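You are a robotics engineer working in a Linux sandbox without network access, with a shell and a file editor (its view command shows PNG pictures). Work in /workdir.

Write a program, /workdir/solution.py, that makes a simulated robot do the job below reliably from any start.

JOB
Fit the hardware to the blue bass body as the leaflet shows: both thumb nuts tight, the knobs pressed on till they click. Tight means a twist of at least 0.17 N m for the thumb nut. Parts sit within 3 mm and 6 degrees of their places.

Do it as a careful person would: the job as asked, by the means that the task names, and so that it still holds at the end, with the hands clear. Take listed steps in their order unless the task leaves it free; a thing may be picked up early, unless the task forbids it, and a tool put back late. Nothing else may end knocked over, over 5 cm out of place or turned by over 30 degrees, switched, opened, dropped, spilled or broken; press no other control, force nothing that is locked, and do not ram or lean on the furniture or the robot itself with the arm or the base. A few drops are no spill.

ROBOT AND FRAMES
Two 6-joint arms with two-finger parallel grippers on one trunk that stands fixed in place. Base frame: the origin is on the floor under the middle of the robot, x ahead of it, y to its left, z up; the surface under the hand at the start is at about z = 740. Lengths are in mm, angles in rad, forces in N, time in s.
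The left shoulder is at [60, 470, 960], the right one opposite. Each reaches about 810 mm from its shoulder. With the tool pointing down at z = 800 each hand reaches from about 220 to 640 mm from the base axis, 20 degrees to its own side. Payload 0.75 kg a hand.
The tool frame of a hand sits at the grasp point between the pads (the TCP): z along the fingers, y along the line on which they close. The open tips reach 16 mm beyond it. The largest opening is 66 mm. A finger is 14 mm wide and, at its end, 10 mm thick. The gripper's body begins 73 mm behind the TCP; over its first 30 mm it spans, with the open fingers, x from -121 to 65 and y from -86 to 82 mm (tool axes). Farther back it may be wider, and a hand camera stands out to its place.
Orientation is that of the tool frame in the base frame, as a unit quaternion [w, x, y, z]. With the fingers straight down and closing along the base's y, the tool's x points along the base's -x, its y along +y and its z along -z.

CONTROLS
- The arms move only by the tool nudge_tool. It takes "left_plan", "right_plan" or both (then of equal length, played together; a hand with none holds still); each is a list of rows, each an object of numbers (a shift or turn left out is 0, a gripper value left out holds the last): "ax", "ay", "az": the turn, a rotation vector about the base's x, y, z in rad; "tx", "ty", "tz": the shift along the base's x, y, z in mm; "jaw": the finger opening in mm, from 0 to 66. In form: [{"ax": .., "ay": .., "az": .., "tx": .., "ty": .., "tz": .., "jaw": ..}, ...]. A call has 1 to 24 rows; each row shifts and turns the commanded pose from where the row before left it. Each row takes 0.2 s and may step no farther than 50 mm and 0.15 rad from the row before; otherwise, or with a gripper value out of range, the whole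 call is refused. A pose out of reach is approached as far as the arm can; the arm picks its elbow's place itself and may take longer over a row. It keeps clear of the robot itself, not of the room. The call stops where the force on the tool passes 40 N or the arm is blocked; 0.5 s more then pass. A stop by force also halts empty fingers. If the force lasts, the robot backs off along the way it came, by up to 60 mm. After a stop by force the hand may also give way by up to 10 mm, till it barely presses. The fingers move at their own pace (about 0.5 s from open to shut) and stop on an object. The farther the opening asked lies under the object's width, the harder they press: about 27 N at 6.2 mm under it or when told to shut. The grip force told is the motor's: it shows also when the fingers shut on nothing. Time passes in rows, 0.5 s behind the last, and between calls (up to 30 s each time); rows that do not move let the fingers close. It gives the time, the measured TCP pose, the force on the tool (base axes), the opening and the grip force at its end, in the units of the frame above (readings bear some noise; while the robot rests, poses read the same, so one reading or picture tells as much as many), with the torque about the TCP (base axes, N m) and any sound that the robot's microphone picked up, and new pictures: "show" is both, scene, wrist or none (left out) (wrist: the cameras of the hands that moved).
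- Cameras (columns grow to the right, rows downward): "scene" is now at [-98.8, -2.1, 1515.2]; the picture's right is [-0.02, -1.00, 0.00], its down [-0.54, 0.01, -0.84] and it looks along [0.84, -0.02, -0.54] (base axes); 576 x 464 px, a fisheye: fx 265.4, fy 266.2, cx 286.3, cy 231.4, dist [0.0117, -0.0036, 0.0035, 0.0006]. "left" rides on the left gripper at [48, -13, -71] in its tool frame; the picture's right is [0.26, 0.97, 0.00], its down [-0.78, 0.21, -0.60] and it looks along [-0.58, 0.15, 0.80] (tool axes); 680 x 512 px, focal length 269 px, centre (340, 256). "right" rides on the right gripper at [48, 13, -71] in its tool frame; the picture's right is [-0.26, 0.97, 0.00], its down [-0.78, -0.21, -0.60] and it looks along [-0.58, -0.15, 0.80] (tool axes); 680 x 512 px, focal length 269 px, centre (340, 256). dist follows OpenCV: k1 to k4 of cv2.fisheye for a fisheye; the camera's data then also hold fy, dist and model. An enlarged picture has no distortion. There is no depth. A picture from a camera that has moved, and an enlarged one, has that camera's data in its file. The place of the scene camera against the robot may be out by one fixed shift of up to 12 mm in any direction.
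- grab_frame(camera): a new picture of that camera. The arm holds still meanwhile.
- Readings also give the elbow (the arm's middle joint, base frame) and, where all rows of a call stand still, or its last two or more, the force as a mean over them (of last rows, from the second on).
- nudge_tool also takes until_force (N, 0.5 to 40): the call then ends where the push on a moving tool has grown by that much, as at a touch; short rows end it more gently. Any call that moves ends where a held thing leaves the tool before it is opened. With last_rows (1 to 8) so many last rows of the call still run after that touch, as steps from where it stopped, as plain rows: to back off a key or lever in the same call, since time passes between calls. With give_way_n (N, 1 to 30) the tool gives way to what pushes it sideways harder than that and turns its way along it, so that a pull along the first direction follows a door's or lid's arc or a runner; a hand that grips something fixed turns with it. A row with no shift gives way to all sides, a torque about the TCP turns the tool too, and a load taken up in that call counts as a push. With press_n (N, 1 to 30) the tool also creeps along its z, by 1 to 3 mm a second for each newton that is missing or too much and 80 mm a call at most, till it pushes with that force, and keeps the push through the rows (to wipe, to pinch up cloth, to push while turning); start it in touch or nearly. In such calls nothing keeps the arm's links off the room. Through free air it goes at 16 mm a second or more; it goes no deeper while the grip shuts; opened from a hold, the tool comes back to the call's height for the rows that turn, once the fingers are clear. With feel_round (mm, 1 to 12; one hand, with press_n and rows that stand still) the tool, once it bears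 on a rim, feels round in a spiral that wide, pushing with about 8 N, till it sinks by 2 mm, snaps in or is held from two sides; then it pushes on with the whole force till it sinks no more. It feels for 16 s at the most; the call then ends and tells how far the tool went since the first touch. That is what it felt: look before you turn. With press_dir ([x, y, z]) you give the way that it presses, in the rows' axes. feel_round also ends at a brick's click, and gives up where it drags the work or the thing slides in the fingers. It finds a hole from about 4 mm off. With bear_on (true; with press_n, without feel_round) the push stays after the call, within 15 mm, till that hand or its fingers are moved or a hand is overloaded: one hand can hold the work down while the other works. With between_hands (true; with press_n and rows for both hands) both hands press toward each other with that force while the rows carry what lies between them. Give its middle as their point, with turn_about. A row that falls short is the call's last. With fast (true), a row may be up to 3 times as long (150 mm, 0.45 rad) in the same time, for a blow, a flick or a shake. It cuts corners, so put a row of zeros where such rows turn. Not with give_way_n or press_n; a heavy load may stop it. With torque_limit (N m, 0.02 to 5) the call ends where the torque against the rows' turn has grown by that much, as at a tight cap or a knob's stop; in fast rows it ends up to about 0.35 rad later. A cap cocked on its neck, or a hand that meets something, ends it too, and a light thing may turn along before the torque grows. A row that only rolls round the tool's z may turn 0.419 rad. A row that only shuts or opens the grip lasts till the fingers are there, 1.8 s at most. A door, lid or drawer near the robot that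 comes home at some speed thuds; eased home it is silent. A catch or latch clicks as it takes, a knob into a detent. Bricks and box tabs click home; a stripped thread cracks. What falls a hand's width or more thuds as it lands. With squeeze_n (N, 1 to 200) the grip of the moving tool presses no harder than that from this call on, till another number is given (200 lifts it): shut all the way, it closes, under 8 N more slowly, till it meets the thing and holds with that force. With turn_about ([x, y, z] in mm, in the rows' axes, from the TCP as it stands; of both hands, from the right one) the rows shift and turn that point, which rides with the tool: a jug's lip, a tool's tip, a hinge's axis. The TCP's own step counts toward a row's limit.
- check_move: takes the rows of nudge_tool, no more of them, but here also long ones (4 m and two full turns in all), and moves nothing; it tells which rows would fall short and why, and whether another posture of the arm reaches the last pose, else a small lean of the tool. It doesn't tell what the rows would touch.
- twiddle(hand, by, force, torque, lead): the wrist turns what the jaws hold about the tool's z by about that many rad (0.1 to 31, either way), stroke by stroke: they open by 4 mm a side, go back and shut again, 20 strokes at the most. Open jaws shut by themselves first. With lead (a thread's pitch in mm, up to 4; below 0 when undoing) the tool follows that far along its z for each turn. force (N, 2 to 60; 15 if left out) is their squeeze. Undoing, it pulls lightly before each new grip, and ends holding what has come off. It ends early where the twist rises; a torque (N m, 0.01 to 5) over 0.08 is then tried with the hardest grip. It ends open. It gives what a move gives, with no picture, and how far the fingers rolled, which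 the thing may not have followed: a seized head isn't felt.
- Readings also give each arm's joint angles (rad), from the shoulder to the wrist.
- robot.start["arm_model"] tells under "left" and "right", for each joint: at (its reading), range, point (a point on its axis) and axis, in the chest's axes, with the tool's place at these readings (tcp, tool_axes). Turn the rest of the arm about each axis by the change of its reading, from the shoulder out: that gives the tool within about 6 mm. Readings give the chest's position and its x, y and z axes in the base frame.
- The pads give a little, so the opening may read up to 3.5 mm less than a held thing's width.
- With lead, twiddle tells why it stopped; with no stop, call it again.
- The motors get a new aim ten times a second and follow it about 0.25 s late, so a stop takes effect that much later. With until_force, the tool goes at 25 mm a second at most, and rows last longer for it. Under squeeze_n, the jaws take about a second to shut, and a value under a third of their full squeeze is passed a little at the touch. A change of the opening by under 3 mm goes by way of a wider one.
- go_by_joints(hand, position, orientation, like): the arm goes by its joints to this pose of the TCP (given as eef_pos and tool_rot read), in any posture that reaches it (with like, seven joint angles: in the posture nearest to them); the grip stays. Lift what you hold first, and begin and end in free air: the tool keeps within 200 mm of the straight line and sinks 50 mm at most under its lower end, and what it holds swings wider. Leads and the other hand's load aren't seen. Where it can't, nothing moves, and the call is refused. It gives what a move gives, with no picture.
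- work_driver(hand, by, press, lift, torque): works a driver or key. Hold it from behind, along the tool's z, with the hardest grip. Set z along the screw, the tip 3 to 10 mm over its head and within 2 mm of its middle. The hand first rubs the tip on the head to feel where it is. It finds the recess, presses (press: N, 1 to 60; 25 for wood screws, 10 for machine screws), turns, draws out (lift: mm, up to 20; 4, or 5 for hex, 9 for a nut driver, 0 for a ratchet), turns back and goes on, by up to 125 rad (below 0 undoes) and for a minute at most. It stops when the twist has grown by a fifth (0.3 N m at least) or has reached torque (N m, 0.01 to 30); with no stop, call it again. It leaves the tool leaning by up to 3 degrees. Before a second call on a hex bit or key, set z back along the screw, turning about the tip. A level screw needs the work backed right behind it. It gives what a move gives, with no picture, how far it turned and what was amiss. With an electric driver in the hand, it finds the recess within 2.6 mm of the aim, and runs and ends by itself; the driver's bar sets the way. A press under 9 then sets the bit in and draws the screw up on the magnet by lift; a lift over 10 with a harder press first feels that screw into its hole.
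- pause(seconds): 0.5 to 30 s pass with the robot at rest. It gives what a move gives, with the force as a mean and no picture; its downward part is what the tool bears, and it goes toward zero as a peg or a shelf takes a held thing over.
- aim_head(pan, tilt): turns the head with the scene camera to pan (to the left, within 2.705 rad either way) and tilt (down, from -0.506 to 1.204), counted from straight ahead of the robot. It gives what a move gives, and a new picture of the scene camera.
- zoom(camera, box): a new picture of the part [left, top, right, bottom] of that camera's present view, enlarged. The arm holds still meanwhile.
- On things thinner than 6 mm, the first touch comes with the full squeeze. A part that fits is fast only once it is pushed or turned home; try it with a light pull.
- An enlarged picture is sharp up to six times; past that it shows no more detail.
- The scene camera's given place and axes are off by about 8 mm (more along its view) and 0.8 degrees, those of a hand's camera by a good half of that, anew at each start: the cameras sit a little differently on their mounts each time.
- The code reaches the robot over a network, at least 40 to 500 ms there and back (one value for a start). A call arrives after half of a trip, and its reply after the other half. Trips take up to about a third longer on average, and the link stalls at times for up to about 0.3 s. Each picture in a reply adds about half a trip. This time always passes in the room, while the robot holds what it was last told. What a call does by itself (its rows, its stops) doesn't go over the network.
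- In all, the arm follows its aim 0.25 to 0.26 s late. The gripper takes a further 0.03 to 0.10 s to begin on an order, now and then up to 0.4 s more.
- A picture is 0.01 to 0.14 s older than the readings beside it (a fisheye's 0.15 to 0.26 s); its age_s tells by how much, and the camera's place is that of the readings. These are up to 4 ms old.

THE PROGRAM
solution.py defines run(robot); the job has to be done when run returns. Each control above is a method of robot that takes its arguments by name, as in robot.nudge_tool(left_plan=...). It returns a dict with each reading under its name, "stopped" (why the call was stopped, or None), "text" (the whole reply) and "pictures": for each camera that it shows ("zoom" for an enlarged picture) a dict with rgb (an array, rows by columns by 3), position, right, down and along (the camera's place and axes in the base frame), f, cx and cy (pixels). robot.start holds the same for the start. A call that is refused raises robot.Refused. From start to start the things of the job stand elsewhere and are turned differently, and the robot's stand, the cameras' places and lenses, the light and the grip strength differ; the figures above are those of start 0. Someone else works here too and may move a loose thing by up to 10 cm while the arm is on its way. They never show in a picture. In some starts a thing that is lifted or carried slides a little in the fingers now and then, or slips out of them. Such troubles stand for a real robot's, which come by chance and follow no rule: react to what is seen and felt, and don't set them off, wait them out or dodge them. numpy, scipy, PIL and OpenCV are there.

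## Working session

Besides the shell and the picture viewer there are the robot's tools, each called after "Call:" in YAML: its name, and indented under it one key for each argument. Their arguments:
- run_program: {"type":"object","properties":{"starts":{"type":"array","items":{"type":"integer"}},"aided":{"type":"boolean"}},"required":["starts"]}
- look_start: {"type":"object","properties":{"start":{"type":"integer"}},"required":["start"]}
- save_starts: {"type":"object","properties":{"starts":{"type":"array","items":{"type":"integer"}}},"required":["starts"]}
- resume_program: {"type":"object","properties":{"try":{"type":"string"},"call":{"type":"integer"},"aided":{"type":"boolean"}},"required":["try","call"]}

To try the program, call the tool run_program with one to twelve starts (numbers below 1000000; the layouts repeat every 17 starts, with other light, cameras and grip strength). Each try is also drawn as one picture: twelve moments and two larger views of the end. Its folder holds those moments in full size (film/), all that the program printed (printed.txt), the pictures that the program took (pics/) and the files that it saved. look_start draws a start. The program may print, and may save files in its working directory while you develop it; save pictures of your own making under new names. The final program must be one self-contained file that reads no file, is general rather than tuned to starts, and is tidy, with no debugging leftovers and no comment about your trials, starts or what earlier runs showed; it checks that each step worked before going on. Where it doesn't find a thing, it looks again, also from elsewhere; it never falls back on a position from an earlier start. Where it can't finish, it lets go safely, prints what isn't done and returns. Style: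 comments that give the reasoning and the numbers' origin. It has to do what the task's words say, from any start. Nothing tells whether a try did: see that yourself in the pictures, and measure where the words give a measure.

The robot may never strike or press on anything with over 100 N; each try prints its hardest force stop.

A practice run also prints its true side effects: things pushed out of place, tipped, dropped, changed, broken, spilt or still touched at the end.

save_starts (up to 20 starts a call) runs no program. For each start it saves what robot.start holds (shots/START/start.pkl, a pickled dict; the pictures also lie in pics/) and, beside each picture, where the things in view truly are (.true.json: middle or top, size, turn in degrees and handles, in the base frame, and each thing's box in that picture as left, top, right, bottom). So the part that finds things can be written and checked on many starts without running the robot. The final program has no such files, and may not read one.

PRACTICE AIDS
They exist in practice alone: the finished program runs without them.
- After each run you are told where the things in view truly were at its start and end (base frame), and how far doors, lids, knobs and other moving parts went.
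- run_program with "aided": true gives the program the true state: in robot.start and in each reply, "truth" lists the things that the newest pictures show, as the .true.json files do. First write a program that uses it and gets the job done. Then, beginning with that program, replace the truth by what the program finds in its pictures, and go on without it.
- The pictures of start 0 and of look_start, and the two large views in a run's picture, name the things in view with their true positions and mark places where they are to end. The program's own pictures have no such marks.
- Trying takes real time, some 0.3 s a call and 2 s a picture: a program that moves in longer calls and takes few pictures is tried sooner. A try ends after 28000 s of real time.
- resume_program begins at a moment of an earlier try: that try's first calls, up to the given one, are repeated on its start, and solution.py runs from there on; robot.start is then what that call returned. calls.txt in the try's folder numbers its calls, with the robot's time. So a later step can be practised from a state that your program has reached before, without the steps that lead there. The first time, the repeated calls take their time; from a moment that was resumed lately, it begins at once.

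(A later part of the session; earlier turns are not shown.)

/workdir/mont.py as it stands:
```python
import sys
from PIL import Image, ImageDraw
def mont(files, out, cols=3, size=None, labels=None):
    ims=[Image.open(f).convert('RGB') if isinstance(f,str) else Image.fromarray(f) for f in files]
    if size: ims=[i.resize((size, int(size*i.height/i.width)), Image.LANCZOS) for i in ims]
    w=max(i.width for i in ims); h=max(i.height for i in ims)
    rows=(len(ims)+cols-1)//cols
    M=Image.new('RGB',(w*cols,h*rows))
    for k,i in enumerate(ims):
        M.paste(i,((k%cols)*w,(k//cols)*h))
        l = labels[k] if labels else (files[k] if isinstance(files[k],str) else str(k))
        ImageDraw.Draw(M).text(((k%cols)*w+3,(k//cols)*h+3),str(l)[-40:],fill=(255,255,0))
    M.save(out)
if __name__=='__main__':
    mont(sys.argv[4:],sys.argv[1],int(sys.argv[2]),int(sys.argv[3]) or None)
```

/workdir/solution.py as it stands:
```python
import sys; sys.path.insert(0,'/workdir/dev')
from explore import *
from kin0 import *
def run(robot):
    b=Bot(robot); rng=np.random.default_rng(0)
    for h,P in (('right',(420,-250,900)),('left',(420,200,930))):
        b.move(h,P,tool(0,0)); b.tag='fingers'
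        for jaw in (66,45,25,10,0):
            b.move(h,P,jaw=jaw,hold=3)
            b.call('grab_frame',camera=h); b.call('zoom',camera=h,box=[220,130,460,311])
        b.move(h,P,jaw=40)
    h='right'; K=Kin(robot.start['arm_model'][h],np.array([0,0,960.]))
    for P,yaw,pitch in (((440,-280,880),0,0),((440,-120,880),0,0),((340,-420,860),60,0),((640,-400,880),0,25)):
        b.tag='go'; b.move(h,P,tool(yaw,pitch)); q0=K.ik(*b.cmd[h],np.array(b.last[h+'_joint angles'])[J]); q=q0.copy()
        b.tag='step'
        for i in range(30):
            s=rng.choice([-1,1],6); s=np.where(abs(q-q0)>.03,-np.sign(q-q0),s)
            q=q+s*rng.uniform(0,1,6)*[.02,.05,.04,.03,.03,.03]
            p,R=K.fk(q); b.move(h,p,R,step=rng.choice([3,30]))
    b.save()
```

View /workdir/pics/m.png

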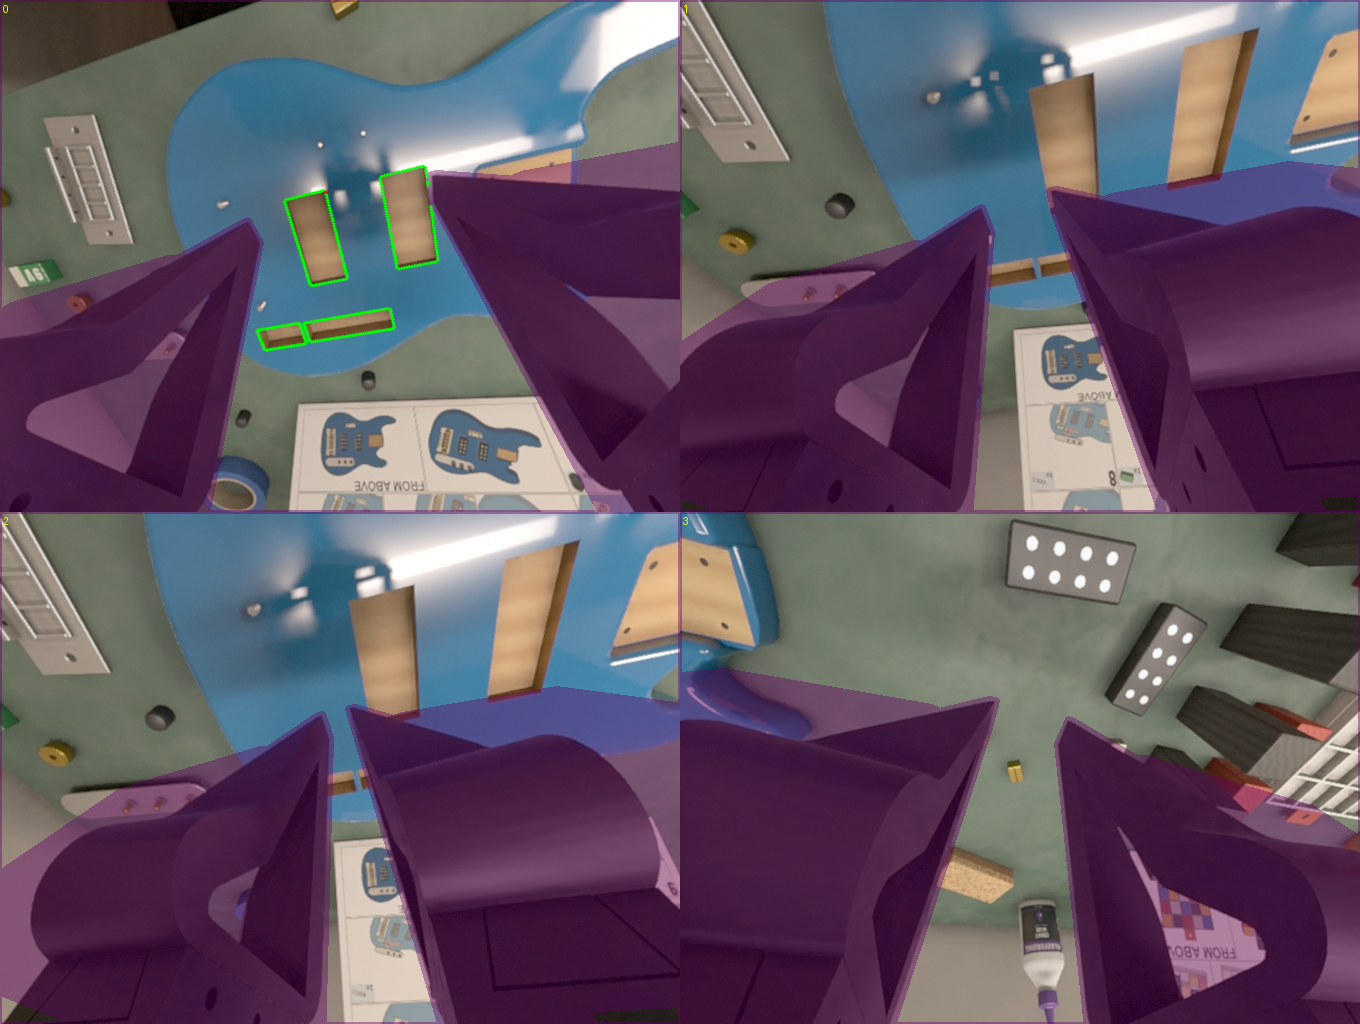

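```bash
cd /workdir; ls; wc -l src/* dev/*; ls runs
```

```text
build.py
dev
mont.py
pics
runs
shots
solution.py
src
start0
truth_all.json
     90 src/10_geometry.py
    281 src/20_edges.py
     36 src/30_things.py
    128 src/40_arm.py
     65 src/50_calibration.py
      0 dev/__pycache__
     84 dev/ba_body.py
    100 dev/ba_finger.py
      6 dev/body_views.pkl
     40 dev/errfit.py
     52 dev/explore.py
     33 dev/kin0.py
     37 dev/lib.py
    600 dev/sol.py
     32 dev/t_cal.py
     27 dev/util.py
   1611 total
002_start0
003_start1
004_start1
005_start1
006_start1
007_start1
007_start19wc: dev/__pycache__: Is a directory
```

```bash
cd /workdir; cat build.py src/10_geometry.py src/20_edges.py
```

```text
import sys,glob
def source(): return ''.join(open(f).read() for f in sorted(glob.glob('/workdir/src/*.py')))
if __name__=='__main__':
    s=source().rstrip()+'\n'
    if len(sys.argv)>1: s+='\n\n'+open('/workdir/dev/devwrap.py').read()+'\n'+''.join(open(f).read() for f in sys.argv[1:])
    open('/workdir/solution.py','w').write(s); compile(s,'solution.py','exec'); print(len(s.splitlines()),'lines')
import cv2
import numpy as np
from scipy import ndimage


# ---------------------------------------------------------------------------
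# Rigid motions. A pose is a 4x4 matrix, a twist is (shift, rotation vector).
# ---------------------------------------------------------------------------

def rotation(vector):
    return cv2.Rodrigues(np.asarray(vector, float))[0]


def rotation_vector(matrix):
    return cv2.Rodrigues(np.ascontiguousarray(matrix, float))[0].ravel()


def pose(position=(0, 0, 0), axes=np.eye(3)):
    T = np.eye(4)
    T[:3, :3] = axes
    T[:3, 3] = position
    return T


def flat_pose(x=0.0, y=0.0, z=0.0, yaw=0.0):
    return pose((x, y, z), rotation((0, 0, yaw)))


def from_twist(twist):
    return pose(twist[:3], rotation(twist[3:]))


def to_twist(T):
    return np.r_[T[:3, 3], rotation_vector(T[:3, :3])]


def inverse(T):
    return pose(-T[:3, :3].T @ T[:3, 3], T[:3, :3].T)


def apply(T, points):
    return np.asarray(points, float) @ T[:3, :3].T + T[:3, 3]


def raised(T, height):
    return flat_pose(z=height) @ T


def adjoint(T):
    """Takes a small twist from the frame of T to the frame that T is given in."""
    R = T[:3, :3]
    return np.block([[R, np.cross(T[:3, 3], R.T).T], [np.zeros((3, 3)), R]])


def yaw_of(T):
    return np.arctan2(T[1, 0], T[0, 0])


def tilt_of(T):
    """Angle in degrees between the z axis of T and the vertical."""
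    return np.degrees(np.arccos(np.clip(T[2, 2], -1, 1)))


def wrap(angle, period=2 * np.pi):
    return (angle + period / 2) % period - period / 2


def unit(v):
    return v / (np.linalg.norm(v, axis=-1, keepdims=True) + 1e-12)


def spread(mm, degrees):
    """Covariance of a twist from standard deviations of its shift and its turn."""
    return np.diag(np.r_[np.broadcast_to(mm, 3), np.radians(np.broadcast_to(degrees, 3))] ** 2.0)


def quaternion_axes(quaternion):
    w, *v = unit(np.asarray(quaternion, float))
    return rotation(unit(np.array(v)) * 2 * np.arctan2(np.linalg.norm(v), w))


def tool_axes(yaw, tilt=0.0):
    """Fingers down, the hand's camera behind them as seen along `yaw`; a positive tilt
    swings the fingertips ahead about the closing line, which stays level."""
    return rotation((0, 0, yaw)) @ rotation((0, -tilt, 0)) @ np.diag([-1.0, 1, -1])


def corners(xs, ys, zs):
    return np.array([(x, y, z) for x in xs for y in ys for z in zs], float)


# ---------------------------------------------------------------------------
# Pictures, and fitting the edges of a known shape to them
# ---------------------------------------------------------------------------

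# Signed edge detectors: weights on the steps of log red, green and blue from the
# outside of an outline to its inside. ANY takes a step of whatever colour.
ANY = (0.0, 0.0, 0.0)
DARKER = (-0.58, -0.58, -0.58)
LIGHTER = (0.58, 0.58, 0.58)
WARMER = (0.7, 0.0, -0.7)


def picture_pose(picture):
    axes = np.stack([picture["right"], picture["down"], picture["along"]], 1)
    u, _, vt = np.linalg.svd(axes)
    return pose(picture["position"], u @ vt)


class View:
    """An undistorted picture, the pose of its camera and the pixels that are not hidden."""

    def __init__(self, picture, camera):
        self.rgb = np.ascontiguousarray(picture["rgb"])
        self.f = float(picture["f"])
        self.centre = np.array([picture["cx"], picture["cy"]], float)
        self.camera = camera
        self.smooth = cv2.GaussianBlur(self.rgb.astype(np.float32), (0, 0), 0.7)
        self.open = np.zeros(self.rgb.shape[:2], np.uint8)
        self.open[2:-2, 2:-2] = 1

    def project(self, points):
        """Pixel coordinates (whole numbers at the pixels' middles) and depths."""
        local = apply(inverse(self.camera), points)
        depth = local[..., 2]
        return self.centre - 0.5 + self.f * local[..., :2] / np.maximum(depth, 1)[..., None], depth

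    def on_level(self, pixels, z):
        """Where the rays through these pixels meet the level z."""
        plane = (np.asarray(pixels, float) - self.centre + 0.5) / self.f
        rays = np.concatenate([plane, np.ones_like(plane[..., :1])], -1) @ self.camera[:3, :3].T
        eye = self.camera[:3, 3]
        return eye + rays * ((z - eye[2]) / np.minimum(rays[..., 2], -1e-3))[..., None]

    def cover(self, image, points, margin=0):
        """Clears in `image` what the convex hull of the points covers."""
        pixels, depth = self.project(points)
        if (depth > 1).sum() >= 3:
            hull = cv2.convexHull(np.clip(pixels[depth > 1], -2e4, 2e4).round().astype(np.int32))
            cv2.fillConvexPoly(image, hull, 0)
            if margin >= 1:
                cv2.polylines(image, [hull], True, 0, int(2 * margin))

    def hide(self, points, margin=0):
        self.cover(self.open, points, margin)

    def shows(self, points):
        pixels, depth = self.project(points)
        return (depth > 1) & (sample(self.open, pixels, cv2.INTER_NEAREST) > 0)


def sample(image, pixels, how=cv2.INTER_LINEAR):
    """Values of the image at pixels of any array shape; zero outside."""
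    flat = np.clip(pixels, -1e4, 1e4).astype(np.float32).reshape(-1, 2)
    if not len(flat):
        return np.zeros(pixels.shape[:-1] + image.shape[2:], image.dtype)
    grid = np.pad(flat, ((0, -len(flat) % 256), (0, 0))).reshape(-1, 256, 2)
    values = cv2.remap(image, grid, None, how).reshape((-1,) + image.shape[2:])
    return values[:len(flat)].reshape(pixels.shape[:-1] + image.shape[2:])


def segment(a, b, inward, detector=ANY, step=1.5):
    """Edge samples along a straight line: rows of point, direction, inward, detector."""
    a, b = np.array(a, float), np.array(b, float)
    count = max(2, round(np.linalg.norm(b - a) / step))
    points = a + (np.arange(count)[:, None] + 0.5) / count * (b - a)
    return np.c_[points, np.tile(np.r_[unit(b - a), inward, detector], (count, 1))]


def rectangle(x, y, z, length, width, detector=ANY, step=1.5):
    """Edge samples round a level rectangle, its very corners left out."""
    a, b, rows = length / 2, width / 2, []
    for s in (-1, 1):
        rows.append(segment((x + s * a, y - b + 0.5, z), (x + s * a, y + b - 0.5, z), (-s, 0, 0), detector, step))
        rows.append(segment((x - a + 0.5, y + s * b, z), (x + a - 0.5, y + s * b, z), (0, -s, 0), detector, step))
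    return np.vstack(rows)


def ring(x, y, z, radius, count=24):
    angle = np.arange(count) * 2 * np.pi / count
    return np.c_[x + radius * np.cos(angle), y + radius * np.sin(angle), np.full(count, float(z))]


def circle(x, y, z, radius, detector=ANY, count=16):
    points = ring(x, y, z, radius, count)
    inward = unit([x, y, z] - points)
    return np.c_[points, np.cross(inward, (0, 0, 1)), inward, np.tile(detector, (count, 1))]


def turned(profile, x=0.0, y=0.0, count=48):
    """Vertices of a convex solid of revolution from (radius, z) pairs."""
    return np.vstack([ring(x, y, z, radius, count) for radius, z in profile])


def block(xs, ys, zs, rounding=0.0):
    """Vertices of a box whose edges are rounded."""
    if not rounding:
        return corners(xs, ys, zs)
    inner = corners(*[(low + rounding, high - rounding) for low, high in (xs, ys, zs)])
    ball = unit(corners((0, 0.4, 1), (0, 0.4, 1), (0, 0.4, 1))[1:])
    return np.vstack([c + rounding * ball * np.sign(c - inner.mean(0)) for c in inner])


class Shape:
    """Convex pieces, which give the outline from any side, and marks on faces that look up."""

    def __init__(self, pieces=(), marks=(), step=1.5, screens=()):
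        self.pieces = list(pieces)
        self.marks = np.vstack(marks) if len(marks) else np.zeros((0, 12))
        self.step = step
        self.screens = list(screens)

    def edges(self, view, T):
        """The edge samples that the view can show with the shape at T."""
        eye = apply(inverse(T), view.camera[:3, 3])
        pixels = [view.project(apply(T, piece))[0].astype(np.float32) for piece in self.pieces + self.screens]
        orders = [cv2.convexHull(p, returnPoints=False).ravel() for p in pixels]
        hulls = [p[order] for p, order in zip(pixels, orders)]
        rows = [self.marks[self.marks[:, 2] < eye[2]]]
        for k, piece in enumerate(self.pieces + self.screens):
            # Only a piece that stands above a mark can hide it.
            marks = rows[0]
            covered = within(hulls[k], view.project(apply(T, marks[:, :3]))[0], 2)
            rows[0] = marks[~(covered & (marks[:, 2] < piece[:, 2].max() - 1))]
        for k, piece in enumerate(self.pieces):
            outline = self.outline(piece[orders[k]], piece.mean(0), eye)
            for other in hulls[:k] + hulls[k + 1:]:
                outline = outline[~within(other, view.project(apply(T, outline[:, :3]))[0], 2)]
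            rows.append(outline)
        rows = np.vstack(rows)
        return rows[view.shows(apply(T, rows[:, :3]))]

    def outline(self, loop, middle, eye):
        sides = np.roll(loop, -1, 0) - loop
        sight = unit(loop - eye)
        lengths = np.linalg.norm(np.cross(sides, sight), axis=1) + 1e-9
        ends = np.cumsum(lengths)
        along = np.arange(self.step / 2, ends[-1], self.step)
        k = np.searchsorted(ends, along)
        points = loop[k] + sides[k] * (1 - (ends[k] - along) / lengths[k])[:, None]
        inward = unit(np.cross(sides[k], sight[k]))
        inward *= np.sign(((middle - points) * inward).sum(1))[:, None]
        return np.c_[points, unit(sides[k]), inward, np.zeros_like(points)]


def within(hull, pixels, margin):
    """Which pixels lie in a convex polygon or within the margin of it."""
    sides = unit(np.roll(hull, -1, 0) - hull)
    outward = np.c_[sides[:, 1], -sides[:, 0]]
    outward *= np.sign(((hull - hull.mean(0)) * outward).sum())
    return (pixels @ outward.T - (hull * outward).sum(1) < margin).all(1)


class Profiles:
    """Colour profiles across the expected edges, and how each edge moves with the pose."""

    def __init__(self, views, shape, T, cov, most=70):
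        parts = [self.lay_out(view, shape.edges(view, T), T) for view in views]
        self.rows, self.pixels, self.normals, self.J = (np.concatenate(column) for column in zip(*parts))
        self.view_of = np.concatenate([np.full(len(part[0]), k) for k, part in enumerate(parts)])
        self.count = len(self.rows)
        if not self.count:
            return
        self.sigma = np.sqrt(np.einsum("ij,jk,ik->i", self.J, cov, self.J))
        self.reach = int(np.clip(3.2 * np.percentile(self.sigma, 90) + 4, 6, most))
        offsets = np.arange(-self.reach, self.reach + 1.0)
        colours, shown = [], []
        for view, (_, pixels, normals, _) in zip(views, parts):
            line = pixels[:, None] + offsets[:, None] * normals[:, None]
            aside = 1.2 * normals[:, None, ::-1] * (1, -1)
            colours.append(sum(sample(view.smooth, line + k * aside) for k in (-1, 0, 1)) / 3)
            shown.append(sample(view.open, line, cv2.INTER_NEAREST))
        self.colours = np.concatenate(colours)
        # Steps of the logarithm count alike in light and shade; the 12 grey levels
        # keep the grain of the darkest parts from counting as edges.
        steps = np.gradient(np.log(self.colours + 12), axis=1)
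        detector = self.rows[:, 9:]
        signed = np.einsum("isc,ic->is", steps, detector)
        strength = np.where(detector.any(1)[:, None], np.maximum(signed, 0), np.linalg.norm(steps, axis=2))
        self.strength = strength * ndimage.minimum_filter1d(np.concatenate(shown), 3, axis=1)

    @staticmethod
    def lay_out(view, rows, T):
        points = rows[:, :3]

        def shift(direction):
            return (view.project(apply(T, points + 0.01 * direction))[0] - pixels) / 0.01

        pixels = view.project(apply(T, points))[0]
        normals = unit(shift(rows[:, 3:6]))[:, ::-1] * (1, -1)
        normals *= np.where((shift(rows[:, 6:9]) * normals).sum(1) < 0, -1, 1)[:, None]
        by_shift = np.stack([(shift(axis) * normals).sum(1) for axis in np.eye(3)], 1)
        return rows, pixels, normals, np.c_[by_shift, np.cross(points, by_shift)]

    def search(self, cov, rng):
        """The twist within the covariance that lays most samples on edges: a swarm of
        guesses, thinned and drawn tighter as the edges are sharpened."""
        response = (self.strength / (self.strength + 0.08)).astype(np.float32)
        root = np.linalg.cholesky(cov)
        pick = np.arange(0, self.count, max(1, self.count // 160))
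        response, moves = response[pick], (self.J[pick] @ root).astype(np.float32)
        swarm = 1.3 * rng.standard_normal((3000, 6)).astype(np.float32)
        scale = 0.3
        while True:
            blur = scale * np.median(self.sigma)
            widened = ndimage.maximum_filter1d(response, 2 * int(blur / 2) + 1, axis=1)
            widened = np.pad(ndimage.gaussian_filter1d(widened, max(0.5, blur / 2), axis=1), ((0, 0), (1, 1)))
            index = np.clip(np.rint(swarm @ moves.T) + self.reach + 1, 0, 2 * self.reach + 2).astype(np.intp)
            score = widened[np.arange(len(pick)), index].mean(1) - 0.002 * (swarm ** 2).sum(1)
            swarm = swarm[np.argsort(-score)[:50]]
            if blur < 0.6:
                return root @ swarm[0]
            swarm = np.repeat(swarm, 24, 0) + scale * rng.standard_normal((1200, 6)).astype(np.float32)
            scale *= 0.65

    def nearest_edges(self, window):
        """Offset in pixels to the best edge near each sample, and whether there is one."""
        offsets = np.arange(-self.reach, self.reach + 1.0)
        strength, rows = self.strength, np.arange(self.count)
        peaks = strength * (strength >= ndimage.maximum_filter1d(strength, 3, axis=1))
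        worth = peaks / (peaks + 0.15) * np.exp(-0.5 * (offsets / window) ** 2)
        k = worth[:, 3:-3].argmax(1) + 3
        # The logarithm draws an edge toward its dark side, so its place is taken from the
        # plain colours: it lies where they have gone half of their way.
        local = self.colours[rows[:, None], k[:, None] + np.arange(-3, 4)]
        steps = np.diff(local, axis=1)
        way = unit(local[:, 5] - local[:, 1])
        weight = np.maximum(np.einsum("isc,ic->is", steps, way), 0) ** 2 + 1e-9
        found = offsets[k] + weight @ (np.arange(6) - 2.5) / weight.sum(1)
        return found, peaks[rows, k] > 0.035


class Fit:
    """Pose of a shape that best explains the edges in some views, given a guess and its
    covariance (a twist in the shape's frame). `support` is the share of the visible edge
    samples that found an edge; `information` and `pull` are the normal equations."""

    PIXEL_NOISE = 0.8  # generous, as the errors along one edge are not independent

    def __init__(self, views, shape, guess, cov):
        self.T, self.cov, self.support, self.count = guess, cov, 0.0, 0
        rng = np.random.default_rng(0)
        for share in (1.0, 0.06):
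            profiles = Profiles(views, shape, self.T, share * cov)
            if profiles.count < 12:
                return
            if np.median(profiles.sigma) > 1.0:
                self.T = self.T @ from_twist(profiles.search(share * cov, rng))
        prior = np.linalg.inv(cov)
        for window in (2.5, 1.8, 1.4, 1.2):
            profiles = Profiles(views, shape, self.T, 0 * cov)
            if profiles.count < 12:
                return
            offsets, found = profiles.nearest_edges(window)
            J, step = profiles.J, np.zeros(6)
            astray = to_twist(inverse(guess) @ self.T)
            for _ in range(4):
                misfit = offsets - J @ step
                weight = found / (1 + (misfit / (0.5 * window)) ** 2) ** 2 / self.PIXEL_NOISE ** 2
                self.information = (J.T * weight) @ J
                step = np.linalg.solve(self.information + prior, J.T @ (weight * offsets) - prior @ astray)
            self.T = self.T @ from_twist(step)
        misfit = offsets - J @ step
        self.pull = J.T @ (weight * misfit)
        self.cov = np.linalg.inv(self.information + prior)
        self.profiles, self.misfit = profiles, misfit
        self.matched = found & (abs(misfit) < 1.3)
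        self.support, self.count = self.matched.mean(), int(self.matched.sum())
        astray += step
        self.surprise = np.sqrt(astray @ prior @ astray)
```

```bash
cd /workdir; cat src/30_things.py src/40_arm.py src/50_calibration.py dev/lib.py dev/t_cal.py
```

```text
# ---------------------------------------------------------------------------
# What the hand, the body and the parts look like (mm, measured in enlarged pictures)
# ---------------------------------------------------------------------------

TIP = 16.0  # the fingertips reach this far beyond the TCP


def finger_edges(width):
    """The three straight edges that outline each fingertip in the hand's own camera."""
    lines = [((-0.4, -0.1, TIP), (7.0, -0.1, TIP), (0, 1, -1)),
             ((8.14, 2.22, TIP - 1), (11.24, 8.58, TIP - 16), (0, -1, 0)),
             ((-1.78, 0.0, TIP - 1), (-17.58, 4.45, TIP - 45), (0, 1, 0))]
    rows = np.vstack([segment(a, b, inward, DARKER, step) for (a, b, inward), step in zip(lines, (0.7, 1.0, 2.5))])
    rows[:, 1] += width / 2
    return Shape(marks=[rows, rows * np.r_[np.tile((1, -1, 1), 3), 1, 1, 1]])


def finger_pieces(width):
    """Convex pieces that cover the fingers as the hand's camera sees them."""
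    tip = [(-1.6, -0.2, TIP), (8.4, -0.2, TIP), (8.2, 2, TIP), (-1.6, 2, TIP)]
    blade = tip + [(13.5, 2.4, -10), (13.5, 13, -10), (-11, 13, -10), (-29, 7.4, -60), (-29, 34, -60), (13, 7.4, -60)]
    knuckle = [(13, 3, -12), (14.5, 14, -10), (23, 6, -36), (23, 36, -30), (20, 60, -55), (23, 8, -58), (-29, 8, -58), (-29, 60, -58)]
    return [(np.array(piece, float) + (0, width / 2, 0)) * (1, side, 1) for piece in (blade, knuckle) for side in (1, -1)]


# The body's frame: the origin is on its face, amid the pocket of the rear pickup; x points
# across the strings to the controls, y toward the neck. Pockets: x, y, size in x, size in y.
POCKETS = {"rear": (0, 0, 90.5, 39.6), "front": (0, 90, 90.5, 39.6),
           "controls": (100, 8, 25.55, 95.4), "battery": (100, -69.6, 27.85, 50.85)}
BODY_HEIGHT = 44.0


def pocket_edges(names):
    return Shape(marks=[rectangle(x, y, 0, a, b, WARMER, 2.5) for x, y, a, b in map(POCKETS.get, names)])


# ---------------------------------------------------------------------------
# One arm: kinematics, calibration and motion
# ---------------------------------------------------------------------------

JOINTS = [0, 1, 3, 4, 5, 6]  # the readings list seven joints, of which the third is fixed


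class Arm:
    """Joint angles are always those of the readings. The arm truly stands at these plus
    `offsets`, and its camera sits at `mount` in the tool's frame; both are calibrated."""

    def __init__(self, side, start):
        self.side = side
        model = start["arm_model"][side]
        chest = np.array(start["chest position"], float)
        self.rest = np.array(model["at"])[JOINTS]
        self.limits = np.array(model["range"])[JOINTS]
        self.pivots = np.array(model["point"])[JOINTS] + chest
        self.axes = unit(np.array(model["axis"])[JOINTS])
        u, _, vt = np.linalg.svd(np.array(model["tool_axes"]).T)
        self.rest_tool = pose(np.array(model["tcp"]) + chest, u @ vt)
        self.shoulder = self.pivots[1]
        self.offsets = np.zeros(6)
        self.read(start)
        self.given_mount = inverse(self.chain(self.q)[0]) @ picture_pose(start["pictures"][side])
        self.mount = self.given_mount
        self.command = self.chain(self.q)[0]
        self.lag = np.zeros(6)
        self.lead = np.zeros(6)

    def chain(self, q):
        """The tool's pose by the model, and each joint's axis and a point on it."""
        R, t = np.eye(3), np.zeros(3)
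        axes, pivots = np.empty((6, 3)), np.empty((6, 3))
        for j in range(6):
            axes[j], pivots[j] = R @ self.axes[j], R @ self.pivots[j] + t
            R = R @ rotation(self.axes[j] * (q[j] - self.rest[j]))
            t = pivots[j] - R @ self.pivots[j]
        return pose(t, R) @ self.rest_tool, axes, pivots

    def jacobian(self, q):
        T, axes, pivots = self.chain(q)
        return T, np.vstack([np.cross(axes, T[:3, 3] - pivots).T, axes.T])

    def tool(self, q=None):
        """Where the tool truly is."""
        return self.chain((self.q if q is None else q) + self.offsets)[0]

    def converge(self, T, q):
        """Joint angles of the plain model for the pose T, or None (Newton's method)."""
        for _ in range(40):
            now, J = self.jacobian(q)
            error = np.r_[T[:3, 3] - now[:3, 3], rotation_vector(T[:3, :3] @ now[:3, :3].T)]
            if abs(error[:3]).max() < 0.005 and abs(error[3:]).max() < 3e-5:
                return q
            step = np.linalg.lstsq(J, error, rcond=None)[0]
            q = q + step * min(1, 0.5 / abs(step).max())
            q[2] = max(q[2], 0.3)  # the elbow stays up
        return None

    def joints_for(self, T, near=None):
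        """Joint angles that truly bring the tool to T, or None if it is out of easy reach."""
        upper, fore = np.linalg.norm(self.pivots[[2, 4]] - self.pivots[[1, 2]], axis=1)
        wrist = apply(T, apply(inverse(self.rest_tool), self.pivots[4])) - self.shoulder
        if np.linalg.norm(wrist) > 0.985 * (upper + fore):
            return None
        if near is None:
            rest = self.pivots[4] - self.shoulder
            swing = wrap(np.arctan2(wrist[1], wrist[0]) - np.arctan2(rest[1], rest[0]))
            near = np.array([self.rest[0] + swing * self.axes[0, 2], 0.4, 1.4, 0, 1.2, self.rest[5]])
            now, axes, _ = self.chain(near)
            across = T[:3, 1] - axes[5] * (T[:3, 1] @ axes[5])
            near[5] += np.arctan2(np.cross(now[:3, 1], across) @ axes[5], now[:3, 1] @ across)
        q = self.converge(T, near + self.offsets)
        if q is None:
            return None
        q = wrap(q - self.offsets)
        # Clear of the joints' ends, and of the straight wrist, where two joints line up.
        inside = (q > self.limits[:, 0] + 0.12).all() and (q < self.limits[:, 1] - 0.12).all()
        return q if inside and q[4] > 0.3 and abs(q[3]) < 1.4 else None

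    def read(self, reply):
        """Takes in a reply. The joint readings are rounded to 0.001 rad (0.5 mm at the
        tool), so they are sharpened with the tool's position, which comes to 0.1 mm."""
        q = np.array(reply[self.side + "_joint angles"])[JOINTS]
        T, J = self.jacobian(q)
        axes = quaternion_axes(reply[self.side + "_tool_rot"])
        error = np.r_[reply[self.side + "_eef_pos"] - T[:3, 3], rotation_vector(axes @ T[:3, :3].T)]
        weight = np.repeat([1 / 0.05, 1 / 0.0007], 3)
        rows = np.vstack([J * weight[:, None], np.eye(6) / 0.0004])
        self.q = q + np.linalg.lstsq(rows, np.r_[error * weight, np.zeros(6)], rcond=None)[0]
        self.width = reply[self.side + "_gripper_width"]
        self.grip = reply[self.side + "_grasp_force"]

    def joints_at(self, picture):
        """The joint angles at which a picture was taken, from its camera's stated pose."""
        q = self.converge(picture_pose(picture) @ inverse(self.given_mount), self.q)
        return self.q if q is None else q

    def friction(self, q):
        """How far each joint trails its command (rad); measured in free air. The shoulder's
        share grows with the load on it, so with the tool's distance."""
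        reach = np.linalg.norm(self.chain(q)[2][4, :2] - self.shoulder[:2])
        return np.array([2.5, 3 + 0.0245 * reach, 5.5, 2.8, 2.5, 2.5]) / 1000

    def learn_lag(self, before):
        """`lead` is how far the command lies ahead of each joint; `lag` is the lead at which
        a joint would feel no pull, as gravity shifts it with the posture. A joint that has
        just moved rests at the rim of its friction; one that hasn't, anywhere within."""
        commanded = self.converge(self.command, self.q + self.lead)
        if commanded is None:
            return
        self.lead = commanded - self.q
        friction, moved = self.friction(self.q), self.q - before
        inside = np.clip(self.lag, self.lead - friction, self.lead + friction)
        self.lag = np.where(abs(moved) > 0.002, self.lead - np.sign(moved) * friction, inside)

    def rows_to(self, commands):
        """The rows of nudge_tool that lead through these commanded poses."""
        rows = []
        for T in commands:
            change = np.r_[T[:3, 3] - self.command[:3, 3], rotation_vector(T[:3, :3] @ self.command[:3, :3].T)]
            count = int(max(1, np.ceil(np.linalg.norm(change[:3]) / 48), np.ceil(np.linalg.norm(change[3:]) / 0.145)))
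            rows += [dict(zip(("tx", "ty", "tz", "ax", "ay", "az"), map(float, change / count))) for _ in range(count)]
            self.command = T
        return rows


# ---------------------------------------------------------------------------
# Self-calibration
# ---------------------------------------------------------------------------

class Calibration:
    """Estimates, from all fits of the body's pockets and of the fingertips so far, the
    body's pose and for each arm its joint offsets and the seat of its camera."""

    # The tool is read 2 to 6 degrees off, and a camera sits about 4 mm and 0.4 degrees off.
    ARM_SPREAD = np.r_[np.radians([1.5, 1.0, 1.0, 2.5, 2.5, 2.5]), [4.5] * 3, np.radians([0.5] * 3)]
    BODY_SPREAD = np.r_[15, 15, 4, 1e-4, 1e-4, np.radians(3)]  # it lies flat on the bench
    # What the model leaves unexplained in one picture of the body, or of the fingers.
    BODY_SLACK = spread(0.2, 0.08)
    FINGER_SLACK = spread(0.12, 0.15)

    def __init__(self, arms, body):
        self.arms = list(arms)
        self.body = self.first_body = body
        self.sigma = np.r_[self.BODY_SPREAD, self.ARM_SPREAD, self.ARM_SPREAD]
        self.state = np.zeros(len(self.sigma))
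        self.cov = np.diag(self.sigma ** 2)
        self.sightings = []

    def expect(self, arm, q):
        """The body's pose in the camera's frame at the joint angles q (the tool's pose if q
        is None), and how that twists with the state."""
        H = np.zeros((6, len(self.state)))
        k = 6 + 12 * self.arms.index(arm)
        if q is None:
            seen = inverse(arm.mount)
        else:
            tool, axes, pivots = arm.chain(q + arm.offsets)
            seen = inverse(tool @ arm.mount) @ self.body
            H[:, :6] = np.eye(6)
            H[:, k:k + 6] = -adjoint(inverse(self.body)) @ np.vstack([np.cross(pivots, axes).T, axes.T])
        H[:, k + 6:k + 12] = -adjoint(inverse(seen))
        return seen, H

    def uncertainty(self, arm, q):
        H = self.expect(arm, q)[1]
        return H @ self.cov @ H.T + 9 * (self.FINGER_SLACK if q is None else self.BODY_SLACK)

    def add(self, arm, q, camera, fit):
        soften = np.linalg.inv(np.eye(6) + fit.information @ (self.FINGER_SLACK if q is None else self.BODY_SLACK))
        self.sightings.append((arm, q, inverse(camera) @ fit.T, soften @ fit.information, soften @ fit.pull))
        for _ in range(3):
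            self.improve()

    def improve(self):
        """One Gauss-Newton step; sightings that disagree with the rest count less."""
        normal, pull = np.diag(self.sigma ** -2), -self.state / self.sigma ** 2
        for n, (arm, q, seen, information, own_pull) in enumerate(self.sightings):
            expected, H = self.expect(arm, q)
            error = to_twist(inverse(seen) @ expected)
            weight = 1.0 if n == len(self.sightings) - 1 else 1 / (1 + error @ information @ error / 30)
            normal += weight * H.T @ information @ H
            pull += weight * H.T @ (own_pull - information @ error)
        self.cov = np.linalg.inv(normal)
        self.state += self.cov @ pull
        self.body = self.first_body @ from_twist(self.state[:6])
        for arm, values in zip(self.arms, self.state[6:].reshape(2, 12)):
            arm.offsets = values[:6].copy()
            arm.mount = arm.given_mount @ from_twist(values[6:])

import sys; sys.path.insert(0,'/workdir'); sys.path.insert(0,'/workdir/dev')
import build, pickle, glob, json, os
from PIL import Image
from mont import mont
open('/workdir/dev/sol.py','w').write(build.source())
from sol import *
np.set_printoptions(precision=2,suppress=True,linewidth=170)
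def load(f):
    f=f.replace('.png','').replace('.json','')
    d=json.load(open(f+'.json')); d={k:(np.array(v) if isinstance(v,list) else v) for k,v in d.items()}
    d['rgb']=np.array(Image.open(f+'.png').convert('RGB')); d['name']=f
    return d
def save(im,f='/workdir/pics/m.png'): Image.fromarray(im).save(f)
def bright(im,g=.6): return (255*(im/255.)**g).astype(np.uint8)
def oldrun(run):
    "start dict and list of (camera, picture, readings, tag) of an exploration run"
    L=pickle.load(open(f'/workdir/runs/{run}/log.pkl','rb')); st=dict(L[0][2])
    st['pictures']={c:load(f'/workdir/runs/{run}/pics/000_{c}') for c in('left','right','scene')}
    fs=[f for f in sorted(glob.glob(f'/workdir/runs/{run}/pics/*.png')) if not os.path.basename(f).startswith('000')]
    E=[e for e in L[1:] if e[3]]; assert len(E)==len(fs),(len(E),len(fs))
    return st,[(e[1].get('camera','scene'),load(f),e[2],e[4]) for e,f in zip(E,fs)]
def overlay(fit,views,k=0,g=.6):
    im=bright(views[k].rgb,g).copy(); im[views[k].open==0]=(im[views[k].open==0]*.6+[40,0,40]).astype(np.uint8)
    if fit.count:
        p=fit.profiles
        for u,m,v in zip(p.pixels,fit.matched,p.view_of):
            if v==k: cv2.circle(im,tuple((u*16).round().astype(int)),16,(0,255,0) if m else (255,0,0),-1,cv2.LINE_AA,4)
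    return im
def rectify(view,T,xr,yr,z,s,step=None):
    X,Y=np.meshgrid(np.arange(xr[0],xr[1],1/s),np.arange(yr[1],yr[0],-1/s))
    im=sample(view.rgb,view.project(apply(T,np.stack([X,Y,np.full_like(X,z)],-1)))[0],cv2.INTER_CUBIC).copy()
    if step:
        for x in np.arange(np.ceil(xr[0]/step)*step,xr[1],step):
            c=int(round((x-xr[0])*s)); im[::4,c:c+1]=(255,255,0); cv2.putText(im,'%g'%x,(c,10),0,.35,(0,255,255))
        for y in np.arange(np.ceil(yr[0]/step)*step,yr[1],step):
            r=int(round((yr[1]-y)*s)); im[r:r+1,::4]=(255,255,0); cv2.putText(im,'%g'%y,(0,r),0,.35,(0,255,255))
    return im
from lib import *
import time
def mkview(arm,pic,r,tool=False):
    arm.read(r); q=arm.joints_at(pic); v=View(pic,arm.mount)
    if not tool:
        for p in finger_pieces(arm.width): v.hide(p,2+.3*v.f/100)
        v.camera=arm.tool(q)@arm.mount
    return v,q
def calibrated(verbose=False):
    st,P=oldrun('004_start1'); arms={h:Arm(h,st) for h in('left','right')}
    C=Calibration(arms.values(),flat_pose(438,-210,784)); ims=[]
    _,F=oldrun('007_start1')
    for h in arms:
        FF=[x for x in F if x[0]==h]
        for k in (0,2):
            vs=[mkview(arms[h],x[1],x[2],True)[0] for x in FF[k:k+2]]
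            class Sh(Shape):
                def edges(s,view,T): return finger_edges(arms[h].width).marks
            f=Fit(vs,Sh(),np.eye(4),C.uncertainty(arms[h],None)); C.add(arms[h],None,vs[0].camera,f)
            if verbose: print(h,'finger',f.support,to_twist(f.T),f.surprise)
    for k in range(0,len(P),2):
        a=arms['right']; (v,q),(z,_)=[mkview(a,x[1],x[2]) for x in P[k:k+2]]
        t=time.time(); f=Fit([v,z],pocket_edges(POCKETS),C.body,C.uncertainty(a,q)); d=to_twist(inverse(C.body)@f.T)
        C.add(a,q,v.camera,f); ims.append(overlay(f,[v,z]))
        if verbose: print(k,round(f.support,2),f.count,d[:3],np.degrees(d[3:]),round(f.surprise,1),round(time.time()-t,2))
    if verbose:
        print(C.state[:6],np.degrees(a.offsets),to_twist(inverse(a.given_mount)@a.mount),a.mount[:3,3])
        for x in F[4],F[6],F[14]:
            v,q=mkview(arms[x[0]],x[1],x[2]); f.count=0; ims.append(overlay(f,[v]))
        mont(ims[:1]+ims[-3:],'/workdir/pics/m.png',2)
    return arms,C
if __name__=='__main__': calibrated(True)
```

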